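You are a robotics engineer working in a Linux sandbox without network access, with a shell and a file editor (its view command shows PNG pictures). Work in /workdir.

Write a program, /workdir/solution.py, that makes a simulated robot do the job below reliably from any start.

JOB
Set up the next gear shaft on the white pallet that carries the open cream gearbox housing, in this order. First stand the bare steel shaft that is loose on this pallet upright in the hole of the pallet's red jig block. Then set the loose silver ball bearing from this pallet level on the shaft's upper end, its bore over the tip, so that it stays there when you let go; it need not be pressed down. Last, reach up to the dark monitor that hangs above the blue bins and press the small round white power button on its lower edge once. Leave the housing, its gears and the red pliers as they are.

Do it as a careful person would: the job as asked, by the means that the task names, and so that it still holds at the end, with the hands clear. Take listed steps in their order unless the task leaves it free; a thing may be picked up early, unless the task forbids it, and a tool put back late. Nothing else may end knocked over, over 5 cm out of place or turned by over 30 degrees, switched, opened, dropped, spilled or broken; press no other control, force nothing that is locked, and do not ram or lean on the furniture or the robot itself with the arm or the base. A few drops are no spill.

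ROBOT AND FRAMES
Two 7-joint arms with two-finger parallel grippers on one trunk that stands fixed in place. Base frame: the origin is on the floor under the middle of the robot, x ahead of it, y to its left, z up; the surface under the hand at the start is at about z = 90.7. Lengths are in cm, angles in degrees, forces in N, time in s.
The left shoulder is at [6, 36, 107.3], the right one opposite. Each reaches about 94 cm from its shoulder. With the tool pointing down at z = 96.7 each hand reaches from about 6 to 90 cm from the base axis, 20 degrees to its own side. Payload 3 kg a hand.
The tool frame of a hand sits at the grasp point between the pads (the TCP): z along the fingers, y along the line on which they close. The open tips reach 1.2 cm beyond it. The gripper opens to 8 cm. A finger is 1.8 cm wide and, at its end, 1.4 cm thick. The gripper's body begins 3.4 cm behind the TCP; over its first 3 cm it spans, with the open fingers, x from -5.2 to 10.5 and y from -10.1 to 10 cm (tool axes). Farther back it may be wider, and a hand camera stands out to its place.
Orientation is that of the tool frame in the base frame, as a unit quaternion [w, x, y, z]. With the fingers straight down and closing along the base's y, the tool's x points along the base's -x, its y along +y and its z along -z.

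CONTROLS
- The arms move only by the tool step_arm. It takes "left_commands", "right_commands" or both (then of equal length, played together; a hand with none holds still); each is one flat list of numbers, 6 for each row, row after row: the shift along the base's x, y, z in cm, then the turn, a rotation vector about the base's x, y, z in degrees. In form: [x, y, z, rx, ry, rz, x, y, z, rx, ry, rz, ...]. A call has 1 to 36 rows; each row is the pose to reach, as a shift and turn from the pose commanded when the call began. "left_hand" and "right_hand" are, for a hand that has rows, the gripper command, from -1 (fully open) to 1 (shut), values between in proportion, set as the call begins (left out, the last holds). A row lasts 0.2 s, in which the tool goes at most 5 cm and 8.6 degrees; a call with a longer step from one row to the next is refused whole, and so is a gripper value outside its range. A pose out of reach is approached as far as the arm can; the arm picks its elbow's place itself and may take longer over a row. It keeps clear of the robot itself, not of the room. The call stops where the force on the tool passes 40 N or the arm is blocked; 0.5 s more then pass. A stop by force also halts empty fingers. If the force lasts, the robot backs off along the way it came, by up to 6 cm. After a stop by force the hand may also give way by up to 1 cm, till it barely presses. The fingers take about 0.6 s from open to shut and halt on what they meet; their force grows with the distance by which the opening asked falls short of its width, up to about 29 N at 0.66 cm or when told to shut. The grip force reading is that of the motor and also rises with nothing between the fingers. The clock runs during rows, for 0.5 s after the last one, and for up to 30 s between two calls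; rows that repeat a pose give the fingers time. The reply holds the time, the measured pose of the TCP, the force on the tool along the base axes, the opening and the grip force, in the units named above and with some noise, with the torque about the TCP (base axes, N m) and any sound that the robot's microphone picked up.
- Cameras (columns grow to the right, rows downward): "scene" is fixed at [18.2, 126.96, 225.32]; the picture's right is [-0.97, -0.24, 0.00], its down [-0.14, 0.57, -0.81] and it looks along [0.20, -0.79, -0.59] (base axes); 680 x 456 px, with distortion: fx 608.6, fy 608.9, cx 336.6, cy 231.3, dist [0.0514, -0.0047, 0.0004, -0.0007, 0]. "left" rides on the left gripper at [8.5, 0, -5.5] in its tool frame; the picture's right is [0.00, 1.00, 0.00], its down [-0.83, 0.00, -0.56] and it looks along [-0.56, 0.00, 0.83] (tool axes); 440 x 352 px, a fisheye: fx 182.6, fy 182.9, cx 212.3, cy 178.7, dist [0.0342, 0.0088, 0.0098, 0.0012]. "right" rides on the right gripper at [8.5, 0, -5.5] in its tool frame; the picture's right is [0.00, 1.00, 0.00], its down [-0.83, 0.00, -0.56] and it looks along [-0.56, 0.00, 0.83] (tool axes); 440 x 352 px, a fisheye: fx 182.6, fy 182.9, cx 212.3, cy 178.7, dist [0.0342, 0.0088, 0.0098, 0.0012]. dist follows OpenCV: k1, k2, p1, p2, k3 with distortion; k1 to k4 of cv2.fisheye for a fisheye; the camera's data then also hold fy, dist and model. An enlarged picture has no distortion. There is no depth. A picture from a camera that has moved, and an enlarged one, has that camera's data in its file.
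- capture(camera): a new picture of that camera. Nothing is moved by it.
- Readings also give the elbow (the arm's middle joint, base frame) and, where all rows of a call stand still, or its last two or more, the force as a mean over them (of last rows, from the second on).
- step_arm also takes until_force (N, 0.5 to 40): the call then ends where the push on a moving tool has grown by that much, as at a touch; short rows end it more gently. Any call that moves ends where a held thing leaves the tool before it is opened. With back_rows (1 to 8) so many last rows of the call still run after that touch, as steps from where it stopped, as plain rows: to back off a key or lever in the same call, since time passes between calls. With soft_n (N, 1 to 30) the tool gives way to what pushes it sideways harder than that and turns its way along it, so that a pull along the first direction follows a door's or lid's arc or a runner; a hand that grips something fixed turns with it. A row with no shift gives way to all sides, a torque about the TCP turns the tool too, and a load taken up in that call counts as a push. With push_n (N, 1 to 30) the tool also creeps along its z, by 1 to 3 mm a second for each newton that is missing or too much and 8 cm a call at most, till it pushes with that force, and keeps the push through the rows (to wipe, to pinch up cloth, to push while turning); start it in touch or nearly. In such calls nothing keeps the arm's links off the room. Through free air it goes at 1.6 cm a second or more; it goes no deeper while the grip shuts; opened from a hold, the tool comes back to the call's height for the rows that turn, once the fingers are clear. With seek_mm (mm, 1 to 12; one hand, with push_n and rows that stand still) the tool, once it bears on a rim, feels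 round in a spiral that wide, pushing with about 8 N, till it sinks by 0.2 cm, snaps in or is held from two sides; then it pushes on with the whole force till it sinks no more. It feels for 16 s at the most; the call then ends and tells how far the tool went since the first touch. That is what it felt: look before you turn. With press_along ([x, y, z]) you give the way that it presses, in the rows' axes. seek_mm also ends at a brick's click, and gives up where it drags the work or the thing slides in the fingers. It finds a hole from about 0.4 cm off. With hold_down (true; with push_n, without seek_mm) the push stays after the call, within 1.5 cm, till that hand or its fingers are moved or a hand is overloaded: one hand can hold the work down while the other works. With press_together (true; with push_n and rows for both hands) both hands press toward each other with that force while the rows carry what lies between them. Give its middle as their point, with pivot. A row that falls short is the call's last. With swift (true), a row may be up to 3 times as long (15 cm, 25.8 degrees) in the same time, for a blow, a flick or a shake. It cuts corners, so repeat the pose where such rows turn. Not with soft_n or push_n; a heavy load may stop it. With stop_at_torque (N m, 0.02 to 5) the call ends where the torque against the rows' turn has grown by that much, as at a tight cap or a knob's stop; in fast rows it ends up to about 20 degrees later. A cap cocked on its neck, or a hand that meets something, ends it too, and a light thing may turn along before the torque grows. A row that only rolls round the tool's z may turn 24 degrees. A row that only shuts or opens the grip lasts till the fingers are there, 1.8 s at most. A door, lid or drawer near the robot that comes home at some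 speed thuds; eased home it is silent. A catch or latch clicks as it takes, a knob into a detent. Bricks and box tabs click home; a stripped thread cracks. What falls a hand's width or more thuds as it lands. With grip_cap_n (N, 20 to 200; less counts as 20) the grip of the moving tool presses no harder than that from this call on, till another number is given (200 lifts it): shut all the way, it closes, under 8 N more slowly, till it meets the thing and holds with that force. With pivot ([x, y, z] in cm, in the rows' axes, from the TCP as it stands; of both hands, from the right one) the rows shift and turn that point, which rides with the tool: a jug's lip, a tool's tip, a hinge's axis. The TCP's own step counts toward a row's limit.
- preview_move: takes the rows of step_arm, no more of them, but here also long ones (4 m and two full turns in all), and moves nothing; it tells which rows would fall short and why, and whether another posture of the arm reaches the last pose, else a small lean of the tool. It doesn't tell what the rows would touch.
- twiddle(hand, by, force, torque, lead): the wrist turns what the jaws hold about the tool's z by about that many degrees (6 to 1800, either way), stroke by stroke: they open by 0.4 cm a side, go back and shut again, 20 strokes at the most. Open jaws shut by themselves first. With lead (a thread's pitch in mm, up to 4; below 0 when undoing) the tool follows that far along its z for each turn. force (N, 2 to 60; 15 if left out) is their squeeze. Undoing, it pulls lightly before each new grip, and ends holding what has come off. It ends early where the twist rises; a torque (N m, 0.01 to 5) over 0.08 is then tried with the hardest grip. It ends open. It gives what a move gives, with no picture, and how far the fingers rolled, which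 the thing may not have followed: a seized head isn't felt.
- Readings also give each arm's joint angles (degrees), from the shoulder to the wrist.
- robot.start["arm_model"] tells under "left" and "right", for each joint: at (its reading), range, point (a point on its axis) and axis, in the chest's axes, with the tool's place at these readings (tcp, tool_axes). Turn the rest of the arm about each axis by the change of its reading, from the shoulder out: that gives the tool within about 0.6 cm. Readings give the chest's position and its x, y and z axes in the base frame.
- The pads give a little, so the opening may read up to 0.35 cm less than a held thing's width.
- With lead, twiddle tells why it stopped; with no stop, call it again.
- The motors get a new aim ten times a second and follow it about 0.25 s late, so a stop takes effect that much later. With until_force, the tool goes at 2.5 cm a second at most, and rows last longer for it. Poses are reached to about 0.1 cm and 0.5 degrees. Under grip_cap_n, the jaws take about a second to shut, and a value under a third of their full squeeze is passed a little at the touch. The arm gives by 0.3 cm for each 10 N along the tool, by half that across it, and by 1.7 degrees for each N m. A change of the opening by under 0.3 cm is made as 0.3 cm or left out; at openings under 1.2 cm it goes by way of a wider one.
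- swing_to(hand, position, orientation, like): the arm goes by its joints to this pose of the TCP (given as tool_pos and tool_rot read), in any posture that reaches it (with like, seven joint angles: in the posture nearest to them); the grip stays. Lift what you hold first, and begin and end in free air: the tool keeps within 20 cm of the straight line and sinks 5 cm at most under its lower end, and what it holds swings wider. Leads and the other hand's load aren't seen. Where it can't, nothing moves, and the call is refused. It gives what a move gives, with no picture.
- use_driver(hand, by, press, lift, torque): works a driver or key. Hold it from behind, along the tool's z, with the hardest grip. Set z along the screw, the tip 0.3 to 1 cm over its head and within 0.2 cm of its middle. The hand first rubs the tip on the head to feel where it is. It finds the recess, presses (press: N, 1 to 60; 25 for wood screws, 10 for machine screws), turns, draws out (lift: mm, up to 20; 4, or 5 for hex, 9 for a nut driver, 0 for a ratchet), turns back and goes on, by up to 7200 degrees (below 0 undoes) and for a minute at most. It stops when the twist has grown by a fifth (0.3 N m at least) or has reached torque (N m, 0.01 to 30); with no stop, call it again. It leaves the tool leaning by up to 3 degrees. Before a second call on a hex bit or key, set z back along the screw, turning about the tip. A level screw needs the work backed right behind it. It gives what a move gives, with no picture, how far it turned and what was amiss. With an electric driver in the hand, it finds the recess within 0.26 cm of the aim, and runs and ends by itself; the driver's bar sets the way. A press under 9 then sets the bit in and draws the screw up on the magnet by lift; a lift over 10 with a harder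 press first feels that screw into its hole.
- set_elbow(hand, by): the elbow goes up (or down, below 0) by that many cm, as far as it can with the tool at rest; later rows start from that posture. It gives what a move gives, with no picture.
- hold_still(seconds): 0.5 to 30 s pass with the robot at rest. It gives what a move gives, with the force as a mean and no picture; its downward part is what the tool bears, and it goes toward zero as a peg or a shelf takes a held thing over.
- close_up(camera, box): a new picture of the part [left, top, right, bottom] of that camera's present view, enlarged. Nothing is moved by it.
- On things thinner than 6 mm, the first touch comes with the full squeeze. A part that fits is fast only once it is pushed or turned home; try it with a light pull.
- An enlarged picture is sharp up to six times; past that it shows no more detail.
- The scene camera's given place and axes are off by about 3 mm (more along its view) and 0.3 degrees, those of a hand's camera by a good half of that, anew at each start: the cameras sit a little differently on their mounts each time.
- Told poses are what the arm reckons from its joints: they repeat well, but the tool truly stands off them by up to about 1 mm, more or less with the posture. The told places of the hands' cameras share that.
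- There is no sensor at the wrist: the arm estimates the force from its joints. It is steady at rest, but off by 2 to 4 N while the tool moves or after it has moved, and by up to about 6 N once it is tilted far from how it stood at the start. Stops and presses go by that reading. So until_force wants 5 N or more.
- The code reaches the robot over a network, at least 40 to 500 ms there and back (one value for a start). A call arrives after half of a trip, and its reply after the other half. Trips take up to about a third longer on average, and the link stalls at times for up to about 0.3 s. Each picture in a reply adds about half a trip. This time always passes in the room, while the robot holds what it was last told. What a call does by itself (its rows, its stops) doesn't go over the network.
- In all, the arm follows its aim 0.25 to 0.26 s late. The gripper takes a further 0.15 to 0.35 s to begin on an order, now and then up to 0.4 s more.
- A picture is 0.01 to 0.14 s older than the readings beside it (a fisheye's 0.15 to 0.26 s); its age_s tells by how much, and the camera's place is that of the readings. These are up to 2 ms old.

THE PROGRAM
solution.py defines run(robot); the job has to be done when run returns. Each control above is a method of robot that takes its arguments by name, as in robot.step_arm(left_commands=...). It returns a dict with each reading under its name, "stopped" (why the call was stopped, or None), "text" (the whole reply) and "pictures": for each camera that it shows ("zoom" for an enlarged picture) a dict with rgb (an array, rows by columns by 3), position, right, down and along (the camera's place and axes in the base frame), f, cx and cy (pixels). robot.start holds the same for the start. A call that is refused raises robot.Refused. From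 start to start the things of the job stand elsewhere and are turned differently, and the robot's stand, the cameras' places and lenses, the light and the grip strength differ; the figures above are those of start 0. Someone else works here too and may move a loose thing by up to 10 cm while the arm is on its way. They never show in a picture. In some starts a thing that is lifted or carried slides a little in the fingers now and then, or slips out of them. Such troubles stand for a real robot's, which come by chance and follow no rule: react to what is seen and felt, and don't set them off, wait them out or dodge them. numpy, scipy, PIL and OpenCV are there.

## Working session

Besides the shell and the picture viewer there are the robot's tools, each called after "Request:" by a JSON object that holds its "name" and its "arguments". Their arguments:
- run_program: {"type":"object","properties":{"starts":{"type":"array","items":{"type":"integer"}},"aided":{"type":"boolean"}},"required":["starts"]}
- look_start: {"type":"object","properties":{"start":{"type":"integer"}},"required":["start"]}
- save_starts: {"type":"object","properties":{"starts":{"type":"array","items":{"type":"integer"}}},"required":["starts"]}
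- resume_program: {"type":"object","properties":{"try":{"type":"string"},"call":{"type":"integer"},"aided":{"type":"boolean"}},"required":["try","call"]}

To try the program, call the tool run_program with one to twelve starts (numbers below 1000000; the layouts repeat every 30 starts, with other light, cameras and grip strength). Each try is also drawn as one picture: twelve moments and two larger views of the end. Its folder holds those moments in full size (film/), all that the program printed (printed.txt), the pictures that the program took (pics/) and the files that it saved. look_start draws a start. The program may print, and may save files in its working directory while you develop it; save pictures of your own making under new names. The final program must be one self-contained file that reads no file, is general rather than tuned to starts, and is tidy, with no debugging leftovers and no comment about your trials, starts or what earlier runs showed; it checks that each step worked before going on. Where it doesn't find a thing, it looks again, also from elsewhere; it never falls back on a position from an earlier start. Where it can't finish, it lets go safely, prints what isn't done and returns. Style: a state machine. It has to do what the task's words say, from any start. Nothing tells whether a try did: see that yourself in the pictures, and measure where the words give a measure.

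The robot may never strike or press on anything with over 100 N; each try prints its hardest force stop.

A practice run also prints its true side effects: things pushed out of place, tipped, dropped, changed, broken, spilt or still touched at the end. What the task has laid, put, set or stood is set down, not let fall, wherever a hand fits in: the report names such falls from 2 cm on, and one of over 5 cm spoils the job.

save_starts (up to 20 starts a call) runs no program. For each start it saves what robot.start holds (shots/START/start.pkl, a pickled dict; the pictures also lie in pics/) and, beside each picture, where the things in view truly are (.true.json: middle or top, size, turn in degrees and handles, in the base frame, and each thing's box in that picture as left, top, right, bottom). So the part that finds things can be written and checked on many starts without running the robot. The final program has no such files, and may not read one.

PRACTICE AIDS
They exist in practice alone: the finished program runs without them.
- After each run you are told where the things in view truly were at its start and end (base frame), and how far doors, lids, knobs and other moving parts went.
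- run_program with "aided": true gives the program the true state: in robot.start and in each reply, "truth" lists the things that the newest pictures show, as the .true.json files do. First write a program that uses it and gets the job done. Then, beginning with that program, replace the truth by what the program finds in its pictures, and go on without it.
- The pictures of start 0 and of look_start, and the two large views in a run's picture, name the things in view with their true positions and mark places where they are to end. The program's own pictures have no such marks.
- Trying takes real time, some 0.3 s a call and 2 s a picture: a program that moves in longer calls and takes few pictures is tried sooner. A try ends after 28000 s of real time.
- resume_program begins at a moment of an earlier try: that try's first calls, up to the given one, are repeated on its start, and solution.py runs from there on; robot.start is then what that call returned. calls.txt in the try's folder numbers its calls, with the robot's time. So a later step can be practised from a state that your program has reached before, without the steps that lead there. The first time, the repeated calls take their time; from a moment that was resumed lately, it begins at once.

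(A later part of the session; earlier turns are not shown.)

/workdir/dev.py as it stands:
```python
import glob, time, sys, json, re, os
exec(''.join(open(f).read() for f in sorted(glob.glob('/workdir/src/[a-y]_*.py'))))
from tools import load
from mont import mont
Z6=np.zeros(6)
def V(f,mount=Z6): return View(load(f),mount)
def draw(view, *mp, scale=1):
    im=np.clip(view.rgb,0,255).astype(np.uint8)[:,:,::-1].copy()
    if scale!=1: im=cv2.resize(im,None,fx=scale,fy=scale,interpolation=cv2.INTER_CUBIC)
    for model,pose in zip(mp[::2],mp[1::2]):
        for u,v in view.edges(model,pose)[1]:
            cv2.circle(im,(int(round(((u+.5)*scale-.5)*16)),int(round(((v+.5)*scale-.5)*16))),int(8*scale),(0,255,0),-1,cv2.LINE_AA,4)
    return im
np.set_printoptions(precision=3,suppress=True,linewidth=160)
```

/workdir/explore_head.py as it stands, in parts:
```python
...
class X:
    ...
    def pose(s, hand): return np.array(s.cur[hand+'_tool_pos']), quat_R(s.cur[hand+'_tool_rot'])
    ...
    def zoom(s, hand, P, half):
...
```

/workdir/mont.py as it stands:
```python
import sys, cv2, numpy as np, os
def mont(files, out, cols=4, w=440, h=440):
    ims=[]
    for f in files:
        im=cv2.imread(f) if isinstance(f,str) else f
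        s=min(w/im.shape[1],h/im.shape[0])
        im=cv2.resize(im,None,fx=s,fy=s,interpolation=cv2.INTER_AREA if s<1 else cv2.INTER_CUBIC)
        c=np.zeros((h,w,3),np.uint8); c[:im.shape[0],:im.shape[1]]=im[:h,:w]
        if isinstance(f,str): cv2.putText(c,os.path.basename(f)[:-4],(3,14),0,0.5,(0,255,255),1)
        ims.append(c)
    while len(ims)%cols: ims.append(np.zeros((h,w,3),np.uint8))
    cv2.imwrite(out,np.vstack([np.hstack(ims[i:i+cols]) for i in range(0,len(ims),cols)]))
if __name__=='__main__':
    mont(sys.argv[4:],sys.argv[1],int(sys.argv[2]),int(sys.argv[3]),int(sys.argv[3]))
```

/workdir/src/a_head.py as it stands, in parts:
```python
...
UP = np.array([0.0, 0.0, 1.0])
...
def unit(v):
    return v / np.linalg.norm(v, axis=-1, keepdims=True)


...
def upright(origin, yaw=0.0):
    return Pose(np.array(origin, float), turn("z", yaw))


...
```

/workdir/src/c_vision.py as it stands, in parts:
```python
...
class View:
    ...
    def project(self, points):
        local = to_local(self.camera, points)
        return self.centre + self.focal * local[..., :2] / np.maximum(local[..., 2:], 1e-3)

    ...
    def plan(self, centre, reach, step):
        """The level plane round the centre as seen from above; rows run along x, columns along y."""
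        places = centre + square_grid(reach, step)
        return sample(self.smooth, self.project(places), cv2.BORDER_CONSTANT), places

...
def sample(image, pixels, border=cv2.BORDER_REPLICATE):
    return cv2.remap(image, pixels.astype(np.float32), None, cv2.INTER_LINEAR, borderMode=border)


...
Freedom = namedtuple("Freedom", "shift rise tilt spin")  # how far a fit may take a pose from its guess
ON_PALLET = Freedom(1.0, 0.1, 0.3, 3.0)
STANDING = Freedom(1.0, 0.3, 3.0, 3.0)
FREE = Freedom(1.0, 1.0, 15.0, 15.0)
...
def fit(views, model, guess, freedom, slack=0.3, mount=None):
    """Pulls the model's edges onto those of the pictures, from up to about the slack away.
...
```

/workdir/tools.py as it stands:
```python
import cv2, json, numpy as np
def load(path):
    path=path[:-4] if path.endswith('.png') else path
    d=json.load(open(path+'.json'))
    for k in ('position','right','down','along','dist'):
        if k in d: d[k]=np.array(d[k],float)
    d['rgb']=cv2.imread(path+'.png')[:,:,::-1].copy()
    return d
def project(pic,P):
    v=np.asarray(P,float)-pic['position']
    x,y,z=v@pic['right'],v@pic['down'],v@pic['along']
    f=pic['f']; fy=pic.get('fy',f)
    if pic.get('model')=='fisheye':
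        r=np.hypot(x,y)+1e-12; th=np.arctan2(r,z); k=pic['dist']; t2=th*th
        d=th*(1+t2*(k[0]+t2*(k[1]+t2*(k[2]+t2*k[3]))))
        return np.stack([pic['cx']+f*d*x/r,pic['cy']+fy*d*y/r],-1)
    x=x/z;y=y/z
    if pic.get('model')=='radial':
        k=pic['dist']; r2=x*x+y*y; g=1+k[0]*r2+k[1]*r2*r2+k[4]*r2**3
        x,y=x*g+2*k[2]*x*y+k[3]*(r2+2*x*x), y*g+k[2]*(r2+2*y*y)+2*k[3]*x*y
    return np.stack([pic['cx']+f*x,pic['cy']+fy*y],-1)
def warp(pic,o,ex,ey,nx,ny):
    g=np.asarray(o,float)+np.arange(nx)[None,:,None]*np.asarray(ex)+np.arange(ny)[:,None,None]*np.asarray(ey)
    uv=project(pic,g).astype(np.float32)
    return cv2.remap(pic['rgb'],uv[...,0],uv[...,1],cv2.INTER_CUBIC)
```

```bash
cd /workdir && cat runs/008_start5/log.txt | cut -c1-600; python3 mont.py view/a.png 6 320 runs/008_start5/pics/*zoom.png; python3 mont.py view/b.png 6 320 runs/008_start10/pics/*zoom.png
```

```text
 left [ 44.  38. 122.] [ 0.02  0.04 -0.04] 0.0 None ['left_joint angles: [-0.1, -32.1, -2.3, 128.0, -1.2, 84.1, -1.8]', "left joints allow a turn about the tool's z of: [270.0, -190.0]"]
 right [ 44. -38. 122.] [ 0.04  0.03 -0.08] 0.0 None ['right_joint angles: [0.1, -32.1, -2.3, 128.1, -1.2, 84.0, -1.7]', "right joints allow a turn about the tool's z of: [190.0, -270.0]"]
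survey right [ 44.  -3. 128.] [-0.08 -0.05  0.03] 0.14 None ['right_joint angles: [13.9, 2.7, 22.5, 82.8, 11.4, 110.4, 39.0]', "right joints allow a turn about the tool's z of: [80.0, -240.0]"]
 right [ 48.  -3. 114.] [-0.04  0.04  0.03] 0.26 None ['right_joint angles: [14.3, -5.1, 23.0, 113.6, 2.2, 71.1, 36.7]', "right joints allow a turn about the tool's z of: [80.0, -240.0]"]
calib right [ 6.6590e+01 -6.0000e-02  1.1242e+02] [ 0.05  0.01 -0.02] 0.42 None ['right_joint angles: [18.7, 29.9, 17.2, 69.9, -8.9, 81.6, 77.3]', "right joints allow a turn about the tool's z of: [40.0, -300.0]"]
calib right [ 63.26   1.73 114.24] [ 0.02 -0.02  0.01] 0.1 None ['right_joint angles: [18.7, 12.6, 19.4, 98.6, -25.3, 52.1, 52.0]', "right joints allow a turn about the tool's z of: [70.0, -270.0]"]
calib right [ 65.28   4.22 112.42] [ 0.02 -0.01 -0.02] 0.33 None ['right_joint angles: [15.3, 35.2, 29.6, 64.3, -16.8, 84.8, -35.9]', "right joints allow a turn about the tool's z of: [160.0, -180.0]"]
calib right [ 62.13   1.38 112.42] [-0.03  0.03  0.02] 0.12 None ['right_joint angles: [-3.7, 29.7, 49.9, 80.4, -22.7, 80.2, -141.4]', "right joints allow a turn about the tool's z of: [270.0, -80.0]"]
steel shaft right [ 57.88 -12.13 109.22] [ 0.03 -0.02  0.03] 0.44 None ['right_joint angles: [-14.2, 4.0, 39.7, 111.5, -2.5, 65.4, -73.8]', "right joints allow a turn about the tool's z of: [190.0, -130.0]"]
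steel shaft right [ 56.17 -10.98 109.22] [ 0.03 -0.05  0.02] 0.35 None ['right_joint angles: [-9.8, 1.5, 36.5, 113.9, -0.8, 64.7, 17.3]', "right joints allow a turn about the tool's z of: [100.0, -220.0]"]
ball bearing right [ 63.34  18.31 108.72] [-0.66 -1.93 -0.04] 5.87 None ['right_joint angles: [34.2, 61.4, 35.9, 23.6, -31.5, 98.9, -46.2]', "right joints allow a turn about the tool's z of: [160.0, -160.0]"]
ball bearing right [ 67.91  15.06 108.72] [-5.01  1.1  -0.15] 77.08 None ['right_joint angles: [35.4, 61.6, 31.3, 22.3, -27.9, 99.0, -40.2]', "right joints allow a turn about the tool's z of: [160.0, -170.0]"]
 right [ 48. -10. 118.] [ 0.03 -0.02  0.05] 0.26 None ['right_joint angles: [-1.6, -14.4, 29.9, 116.1, 7.2, 76.4, 25.9]', "right joints allow a turn about the tool's z of: [130.0, -240.0]"]
 right [ 48. -10. 130.] [0.02 0.03 0.05] 0.37 None ['right_joint angles: [-5.1, -38.5, 33.4, 131.1, -0.4, 41.7, 29.6]', "right joints allow a turn about the tool's z of: [130.0, -270.0]"]
monitor right [ 50.  -6. 140.] [-0.03  0.01  0.01] 0.28 None ['right_joint angles: [-35.4, -56.4, 51.6, 134.7, -9.9, -1.7, 50.8]', "right joints allow a turn about the tool's z of: [130.0, -310.0]"]
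{'name': 'monitor power button', 'centre': [82.0, -2.7, 146.6], 'handles': [[81.8, -2.7, 146.6]], 'moves': 'slides', 'axis': [0.97, -0.21, 0.15], 'now': -0.0, 'shut_open': [0.0, 0.2]}
button right [ 66.    5.3 143.6] [ 0.   -0.07 -0.06] 0.16 None ['right_joint angles: [-79.0, -60.0, 75.4, 92.7, -4.6, 6.9, 62.4]', "right joints allow a turn about the tool's z of: [100.0, -310.0]"]
button right [ 66.  -10.7 143.6] [0.02 0.03 0.05] 0.23 None ['right_joint angles: [-74.1, -51.5, 68.6, 112.9, -7.8, -12.1, 55.4]', "right joints allow a turn about the tool's z of: [150.0, -330.0]"]
button right [ 74.   -1.  145.4] [-0.05  0.04 -0.04] 0.12 None ['right_joint angles: [-94.7, -53.9, 83.4, 82.5, -4.6, 3.1, 58.7]', "right joints allow a turn about the tool's z of: [100.0, -310.0]"]
-12 98.6 R every row is in reach
0 98.6 R every row is in reach
-12 113 R every row is in reach
5 113 R every row is in reach
 right [ 50. -10. 135.] [ 0.07 -0.02  0.01] 0.37 None ['right_joint angles: [-25.7, -51.0, 46.0, 141.6, -8.0, 1.4, 42.5]', "right joints allow a turn about the tool's z of: [140.0, -300.0]"]
 right [ 44. -38. 122.] [-0.09 -0.05 -0.01] 0.16 None ['right_joint angles: [3.0, -32.4, -4.6, 128.1, -2.5, 84.2, -0.7]', "right joints allow a turn about the tool's z of: [190.0, -270.0]"]
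 left [ 50.  10. 135.] [ 0.   -0.05  0.08] 0.15 None ['left_joint angles: [-26.0, -51.5, 46.2, 141.6, -8.1, 1.5, 43.2]', "left joints allow a turn about the tool's z of: [300.0, -130.0]"]
button left [ 74.   -1.  145.4] [ 0.    0.03 -0.06] 0.23 None ['left_joint angles: [-100.7, -39.4, 100.9, 82.0, -9.0, -12.7, 48.1]', "left joints allow a turn about the tool's z of: [320.0, -150.0]"]
-12 98.6 L every row is in reach
-25 98.6 L every row is in reach
-12 113 L every row is in reach
-25 113 L left hand would fall short: row 1 (row 1: the arm is stretched; short by 0.5 cm and 1.0 degrees; no clear posture reaches the last pose from here)
```

View /workdir/view/a.png

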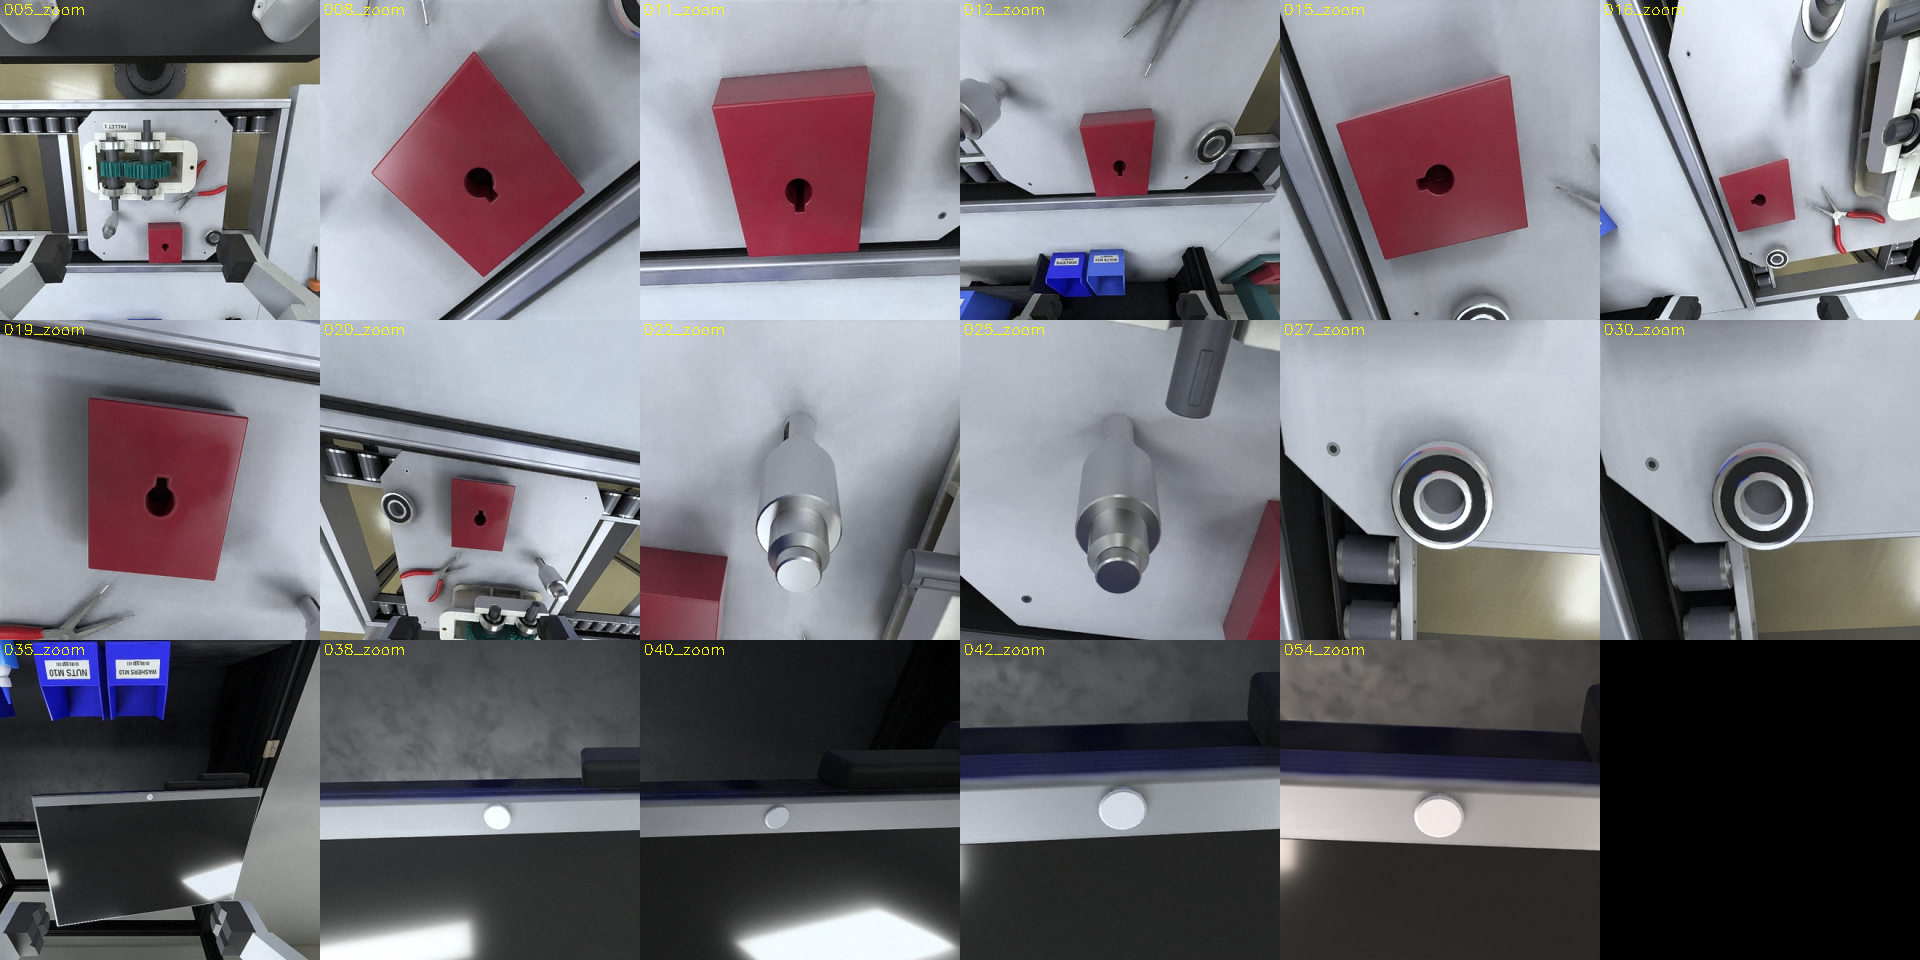

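View /workdir/view/b.png

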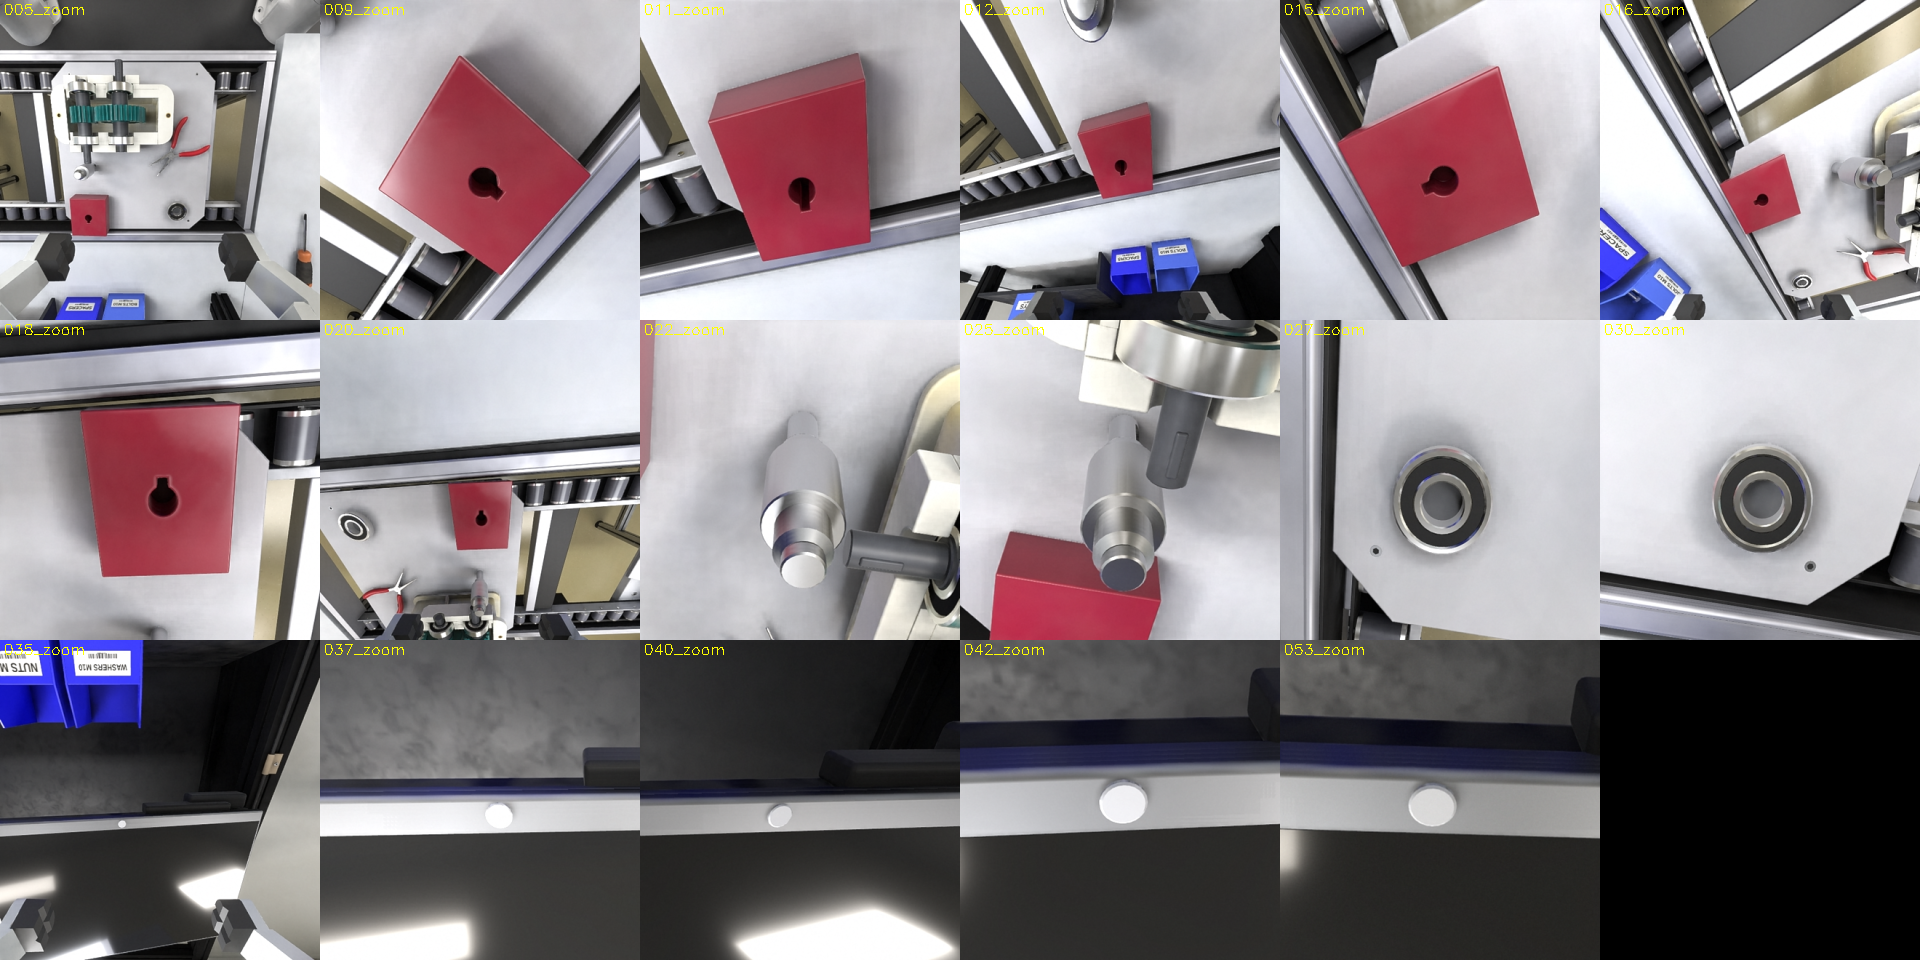

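```bash
cd /workdir
cat > t2.py <<'E'
from dev import *
out=[]
for R in ['runs/008_start5','runs/008_start10']:
    T=json.load(open(R+'/truth.json'))
    F=sorted(glob.glob(R+'/pics/*zoom.png'))
    hole=np.array(T["near jig's hole"]['top'])+[0,0,2.9]; yaw=T["near jig's hole"]['yaw']
    for idx in ([1,2,4,6],[1,2,4],[2,4,6],[1,4,6]):
        vs=[V(F[i]) for i in idx]; t=time.time()
        f=fit(vs,jig_edges,upright(hole+[.3,-.2,.1],yaw+1),Freedom(1,1,0.3,3),0.5,np.zeros(6))
        print(idx,f.pose.origin-hole,f.pose.axes[:,2],'%.2f'%f.support,f.mount[:3],np.degrees(f.mount[3:]),'%.2fs'%(time.time()-t))
        if len(idx)==4:
            m=f.mount; out+=[draw(v,jig_edges,f.pose) for v in vs]
            for v in vs:
                g=fit([v],jig_edges,f.pose,Freedom(1,1,0.01,3),0.1); print('   single',g.pose.origin-f.pose.origin)
    c=np.array(T['steel shaft']['centre'])-[0,0,5.4]
    vs=[V(F[i],m) for i in (8,9)]
    for fr in (ON_PALLET,STANDING,FREE):
        f=fit(vs,shaft_edges,upright(c+[.1,.1,0]),fr,0.2); print('shaft',f.pose.origin-c,f.pose.axes[:,2],f.support)
    out+=[draw(v,shaft_edges,f.pose) for v in vs]
    c=np.array(T['ball bearing']['centre'])-[0,0,.7]
    vs=[V(F[i],m) for i in (10,11)]
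    for fr in (ON_PALLET,STANDING,FREE):
        f=fit(vs,bearing_edges,upright(c+[.1,.1,0]),fr,0.2); print('bearing',f.pose.origin-c,f.pose.axes[:,2],f.support)
    out+=[draw(v,bearing_edges,f.pose) for v in vs]
mont(out,'view/a.png',4)
E
python3 t2.py
```

```text
[1, 2, 4, 6] [-0.046  0.013 -0.066] [-0.002 -0.002  1.   ] 0.93 [ 0.156 -0.028  0.178] [-0.087 -0.065  0.173] 0.05s
   single [ 0.008 -0.004 -0.015]
   single [ 0.003 -0.007 -0.006]
   single [-0.012 -0.007  0.046]
   single [ 0.001  0.005 -0.024]
[1, 2, 4] [-0.049  0.007 -0.068] [-0.    -0.002  1.   ] 0.96 [ 0.145 -0.015  0.195] [-0.027 -0.051  0.171] 0.04s
[2, 4, 6] [-0.052  0.016 -0.038] [-0.002 -0.001  1.   ] 0.93 [0.154 0.001 0.168] [-0.058 -0.06   0.182] 0.03s
[1, 4, 6] [-0.044  0.015  0.13 ] [-0.001 -0.002  1.   ] 0.93 [0.137 0.061 0.014] [-0.136  0.036  0.01 ] 0.03s
shaft [-0.035  0.039 -0.013] [ 0.    -0.001  1.   ] 0.8652582764625549
shaft [-0.035  0.04  -0.013] [ 0.    -0.002  1.   ] 0.8656685948371887
shaft [-0.035  0.04  -0.013] [ 0.    -0.002  1.   ] 0.8648126721382141
bearing [-0.059  0.008 -0.077] [-0.    -0.004  1.   ] 0.8205720484256744
bearing [-0.05   0.055 -0.146] [-0.003 -0.027  1.   ] 0.8459755778312683
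bearing [-0.049  0.06  -0.154] [-0.003 -0.029  1.   ] 0.8466524183750153
[1, 2, 4, 6] [ 0.009 -0.001 -0.077] [-0.004  0.     1.   ] 0.89 [-0.04   0.065  0.084] [-0.082 -0.019 -0.007] 0.04s
   single [0.002 0.023 0.02 ]
   single [ 0.002 -0.001 -0.003]
   single [ 0.011 -0.026  0.07 ]
   single [-0.03  -0.003 -0.058]
[1, 2, 4] [ 0.03   0.005 -0.053] [-0.002 -0.     1.   ] 0.93 [-0.031  0.091  0.117] [-0.052 -0.045  0.038] 0.03s
[2, 4, 6] [ 0.009 -0.016 -0.115] [-0.004  0.     1.   ] 0.93 [-0.045  0.031  0.109] [-0.085  0.077 -0.177] 0.03s
[1, 4, 6] [ 0.01  -0.001 -0.073] [-0.003  0.     1.   ] 0.88 [-0.051  0.05   0.078] [-0.123  0.007 -0.002] 0.03s
shaft [ 0.026 -0.015 -0.041] [-0.001 -0.002  1.   ] 0.8657523989677429
shaft [ 0.027 -0.013 -0.042] [-0.001 -0.002  1.   ] 0.8666821718215942
shaft [ 0.027 -0.013 -0.042] [-0.001 -0.002  1.   ] 0.8663796782493591
bearing [-0.003 -0.015 -0.198] [-0.002 -0.001  1.   ] 0.8573707938194275
bearing [ 0.019  0.012 -0.238] [-0.021 -0.021  1.   ] 0.8622229993343353
bearing [ 0.025  0.019 -0.249] [-0.025 -0.026  0.999] 0.8629154562950134
```

View /workdir/view/a.png

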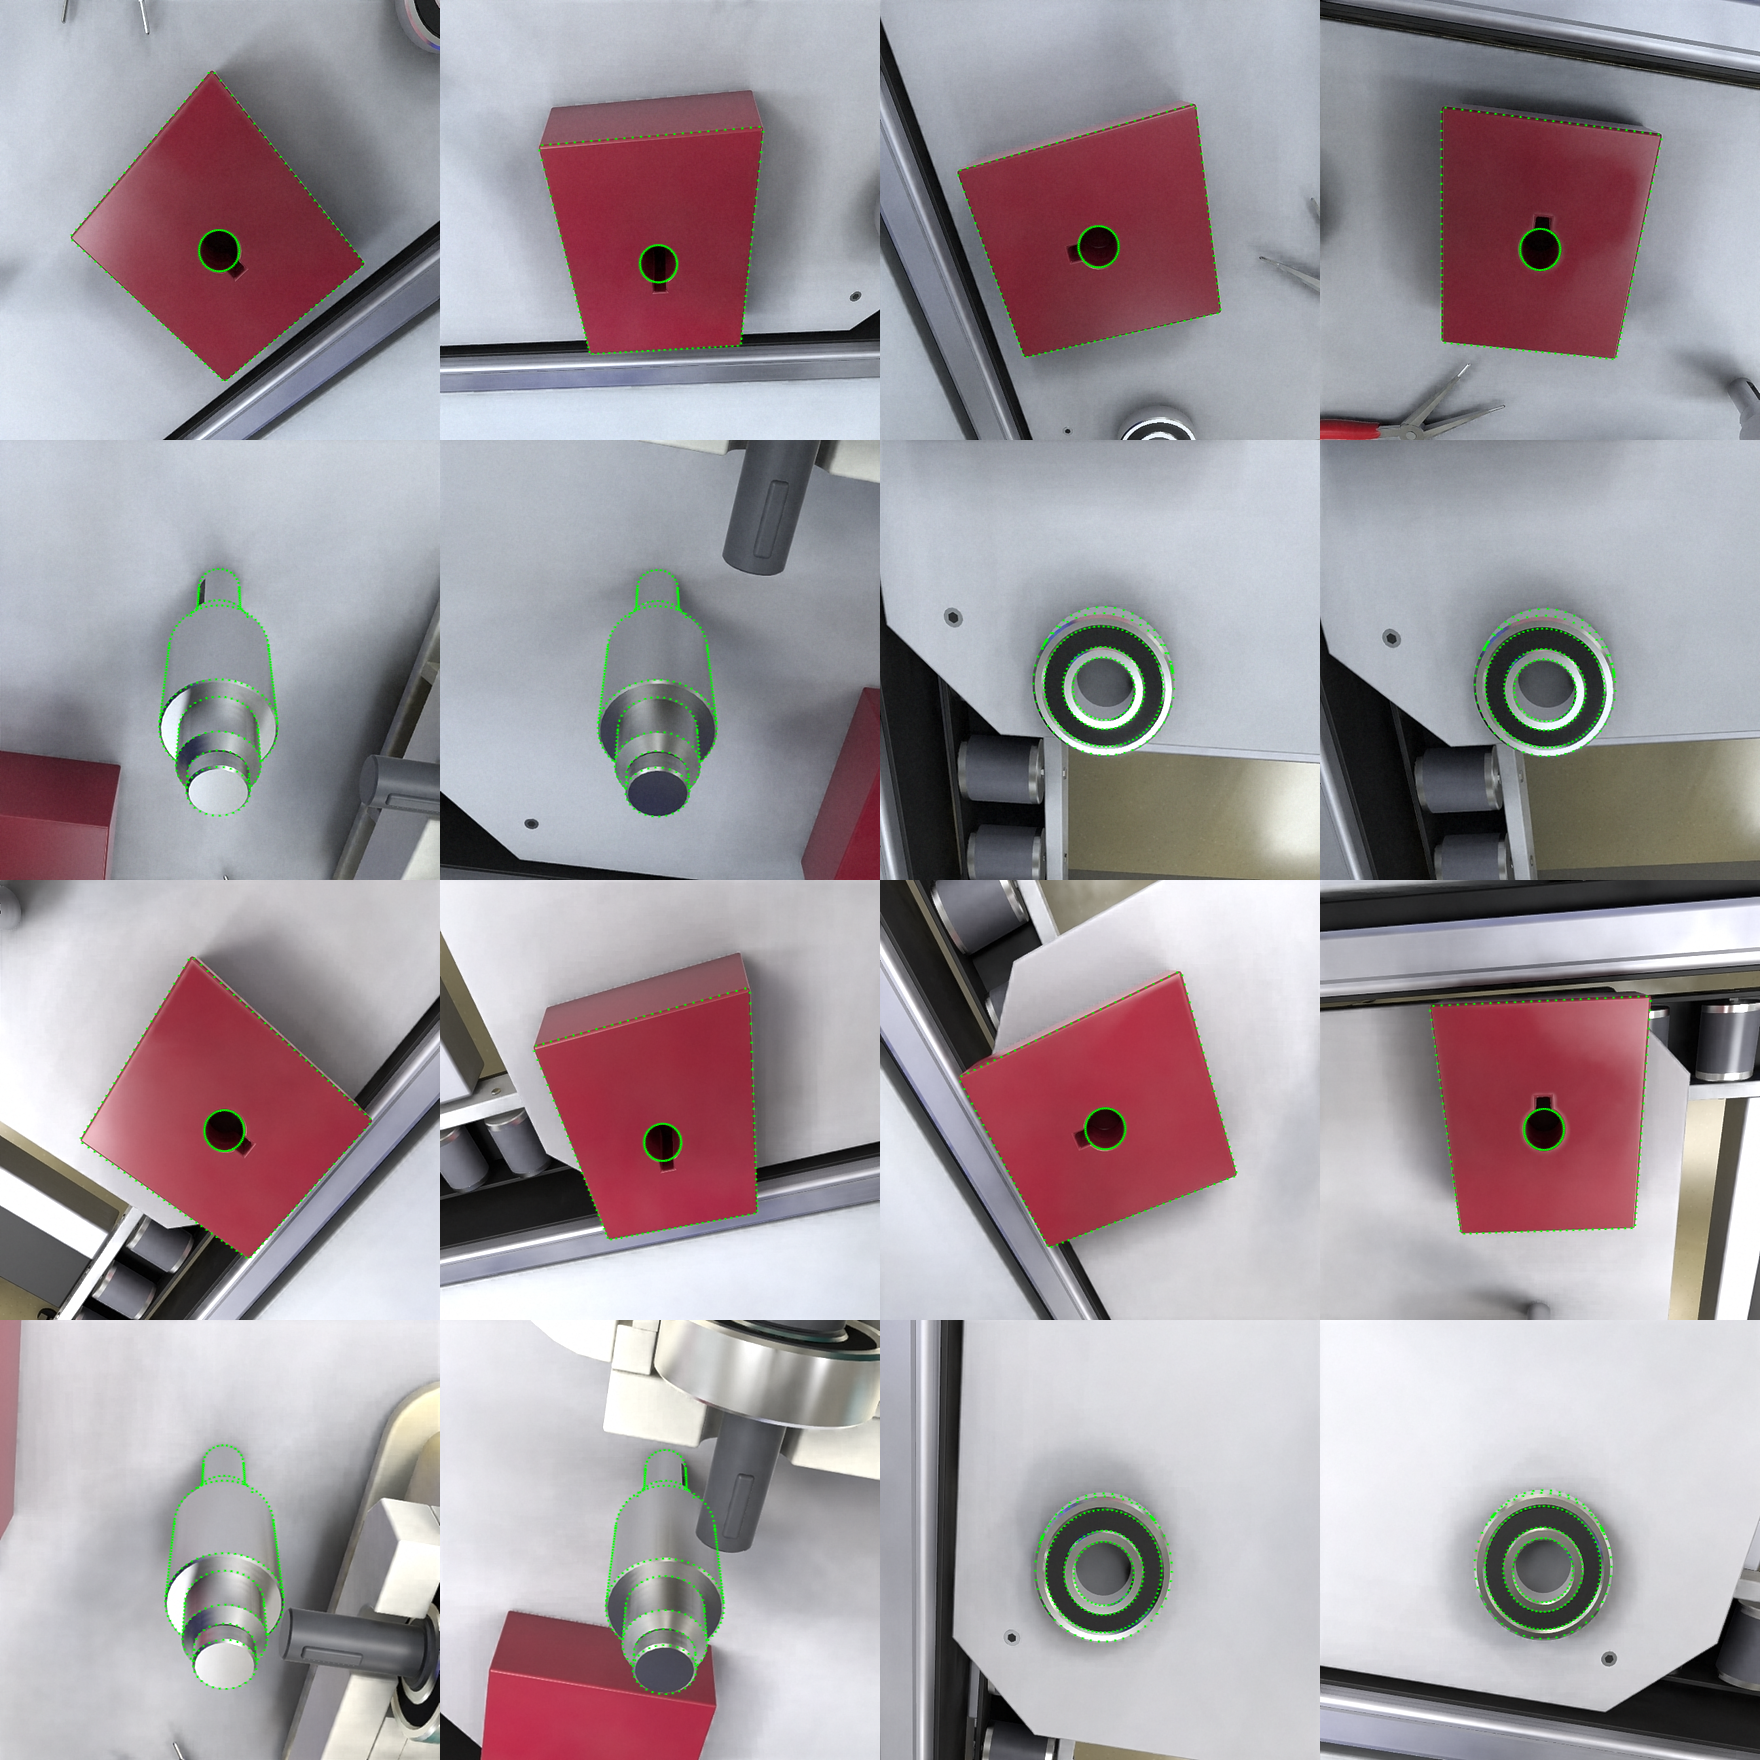

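```bash
cd /workdir && cat > t3.py <<'E'
from dev import *
import matplotlib; matplotlib.use('Agg')
E
python3 -c "import matplotlib" 2>&1 | tail -1
cat > t3.py <<'E'
from dev import *
out=[]
for R in ['runs/008_start5','runs/008_start10']:
    T=json.load(open(R+'/truth.json'))
    F=sorted(glob.glob(R+'/pics/*zoom.png'))
    hole=np.array(T["near jig's hole"]['top'])+[0,0,2.9]; yaw=T["near jig's hole"]['yaw']
    vs=[V(F[i]) for i in (1,2,4,6)]
    f=fit(vs,jig_edges,upright(hole,yaw),Freedom(1,0.02,0.3,3),0.5,np.zeros(6)); m=f.mount
    c=np.array(T['ball bearing']['centre'])-[0,0,.7]
    for i in (10,11):
        v=V(F[i],m)
        f=fit([v],bearing_edges,upright(c),Freedom(1,.001,.01,1),0.2)
        r=np.arange(0.8,2.6,0.01); a=np.radians(np.arange(0,360,2.))
        P=f.pose.origin+[0,0,1.4]+np.stack([np.outer(np.cos(a),r),np.outer(np.sin(a),r),np.zeros((len(a),len(r)))],-1)
        im=sample(v.rgb,v.project(P)); prof=np.abs(np.gradient(im.mean(2),axis=1)).mean(0)
        pk=[(round(r[j],2),round(prof[j],1)) for j in range(1,len(r)-1) if prof[j]==prof[max(0,j-4):j+5].max() and prof[j]>1]
        print(pk)
        out.append(cv2.resize(im[:,:,::-1].astype(np.uint8),(440,440)))
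    v=V(F[0],m)
    sh=np.array([10,-5,0]) if R.endswith('5') else np.array([0,-10,0])
    im,_=v.plan(np.array([42.3,4.2,92])+sh,22,0.05); im=im[:,:,::-1].astype(np.uint8).copy()
    for k in range(-20,21,5):
        cv2.line(im,(440+20*k,0),(440+20*k,880),(0,255,255),1); cv2.line(im,(0,440+20*k),(880,440+20*k),(0,255,255),1)
    cv2.imwrite('view/p%s.png'%R[-1],im)
    # monitor
    b=np.array(T['monitor power button']['handles'][0]); n=unit(np.array([0.967,-0.206,0.15])); ey=unit(np.cross(UP,n)); ez=np.cross(n,ey)
    for i in (13,14,15):
        v=V(F[i],m); t=np.arange(-3,3,6/440)
        im=sample(v.rgb,v.project(b+t[None,:,None]*ey+t[:,None,None]*ez)); im=im[:,:,::-1].astype(np.uint8).copy()
        for k in range(-3,4): 
            cv2.line(im,(int(220+k*440/6),0),(int(220+k*440/6),440),(0,255,255),1); cv2.line(im,(0,int(220+k*440/6)),(440,int(220+k*440/6)),(0,255,255),1)
        out.append(im)
mont(out,'view/a.png',5,380,380); mont(['view/p5.png','view/p0.png'],'view/b.png',2,880,880)
E
python3 t3.py
```

```text
ModuleNotFoundError: No module named 'matplotlib'
[(np.float64(0.83), np.float32(1.1)), (np.float64(1.04), np.float32(16.9)), (np.float64(1.35), np.float32(24.1)), (np.float64(1.96), np.float32(15.0)), (np.float64(2.04), np.float32(13.9)), (np.float64(2.29), np.float32(13.4)), (np.float64(2.56), np.float32(1.7))]
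[(np.float64(0.83), np.float32(1.1)), (np.float64(1.04), np.float32(14.1)), (np.float64(1.35), np.float32(23.7)), (np.float64(1.96), np.float32(13.5)), (np.float64(2.05), np.float32(12.5)), (np.float64(2.29), np.float32(11.9)), (np.float64(2.48), np.float32(1.1))]
[(np.float64(1.02), np.float32(7.5)), (np.float64(1.35), np.float32(19.8)), (np.float64(1.97), np.float32(15.0)), (np.float64(2.05), np.float32(8.9)), (np.float64(2.3), np.float32(6.1)), (np.float64(2.44), np.float32(1.7))]
[(np.float64(1.02), np.float32(7.4)), (np.float64(1.09), np.float32(9.1)), (np.float64(1.36), np.float32(17.2)), (np.float64(1.96), np.float32(19.1)), (np.float64(2.09), np.float32(10.0)), (np.float64(2.25), np.float32(7.5)), (np.float64(2.35), np.float32(8.2))]
```

View /workdir/view/a.png

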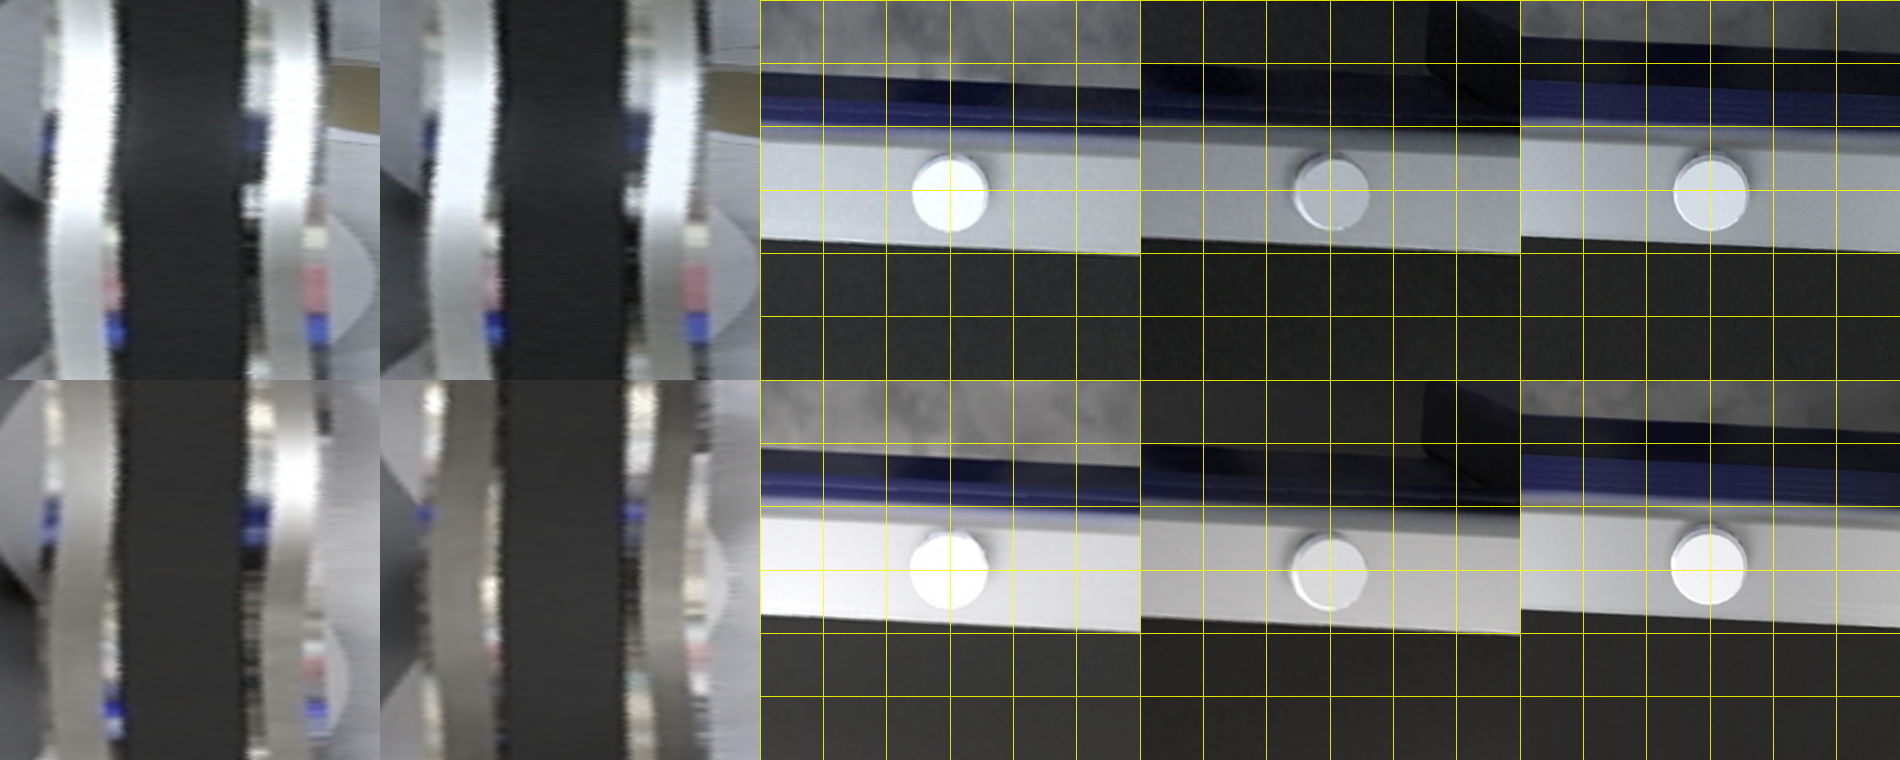

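View /workdir/view/b.png

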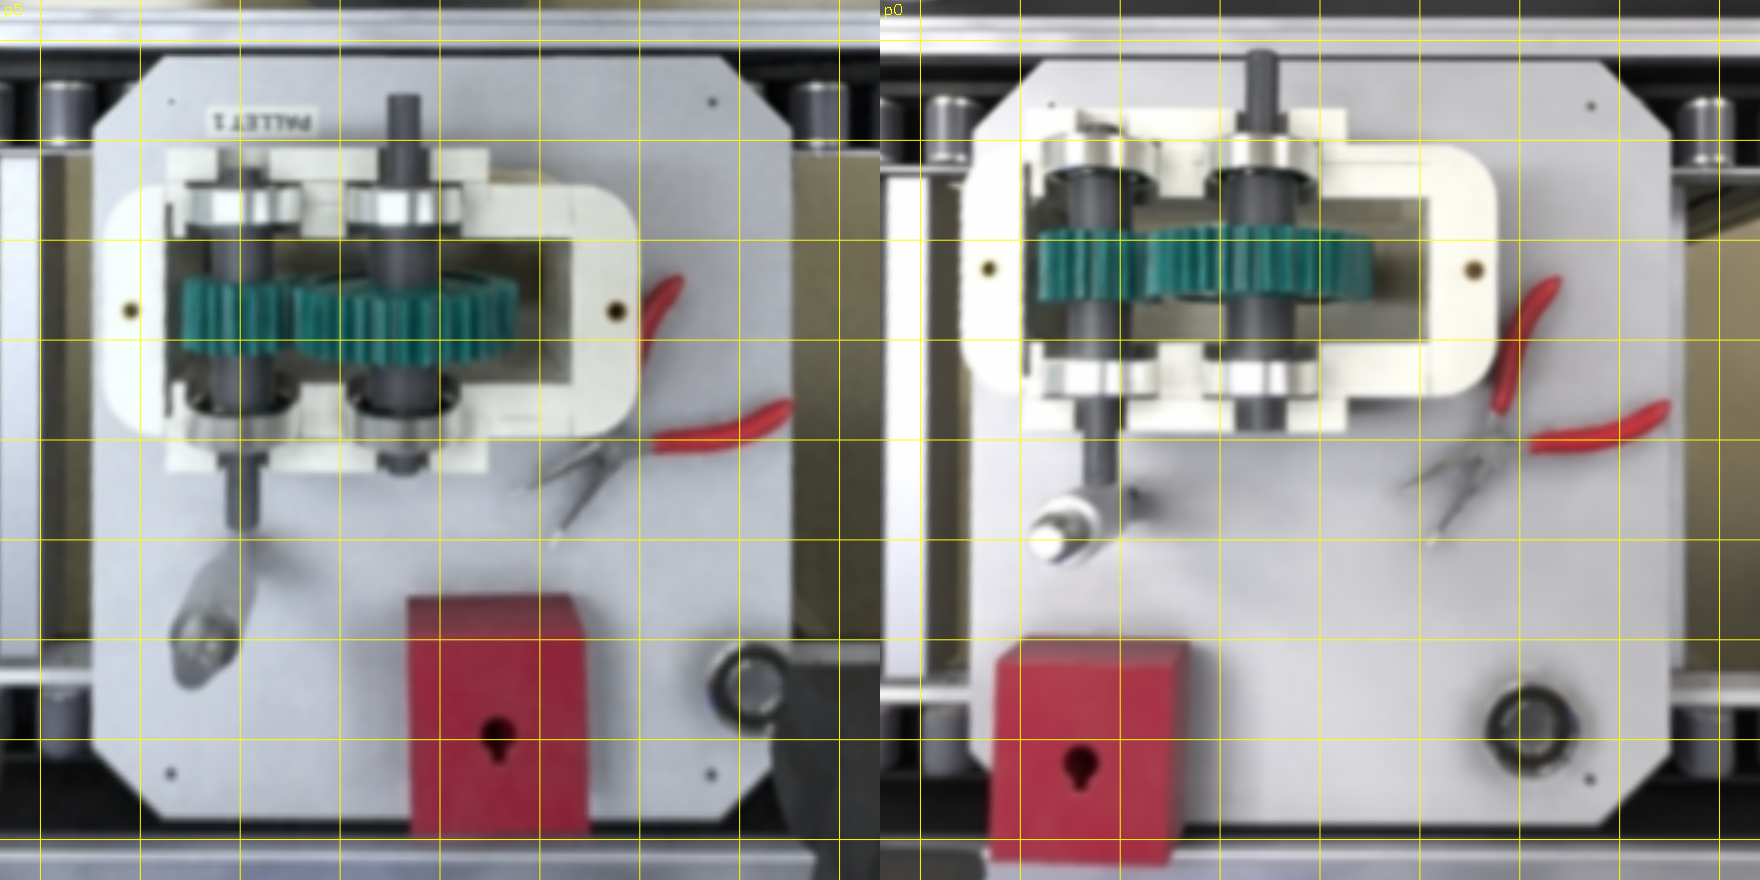

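```bash
cd /workdir && python3 mont.py view/a.png 7 270 runs/006_start{1,2,3,5,9,11}/pics/*zoom.png; for s in 1 2 3 5 9 11; do ls runs/006_start$s/pics/*zoom.png | sed 's/.*\///; s/_zoom.png//' | tr '\n' ' '; echo; done
```

```text
004 010 012 019 023 029 032 038 
004 010 012 019 023 029 032 038 
004 010 012 018 022 028 031 037 
004 010 012 019 023 030 033 039 
004 010 012 018 022 028 031 037 
004 010 012 019 023 030 033 
```

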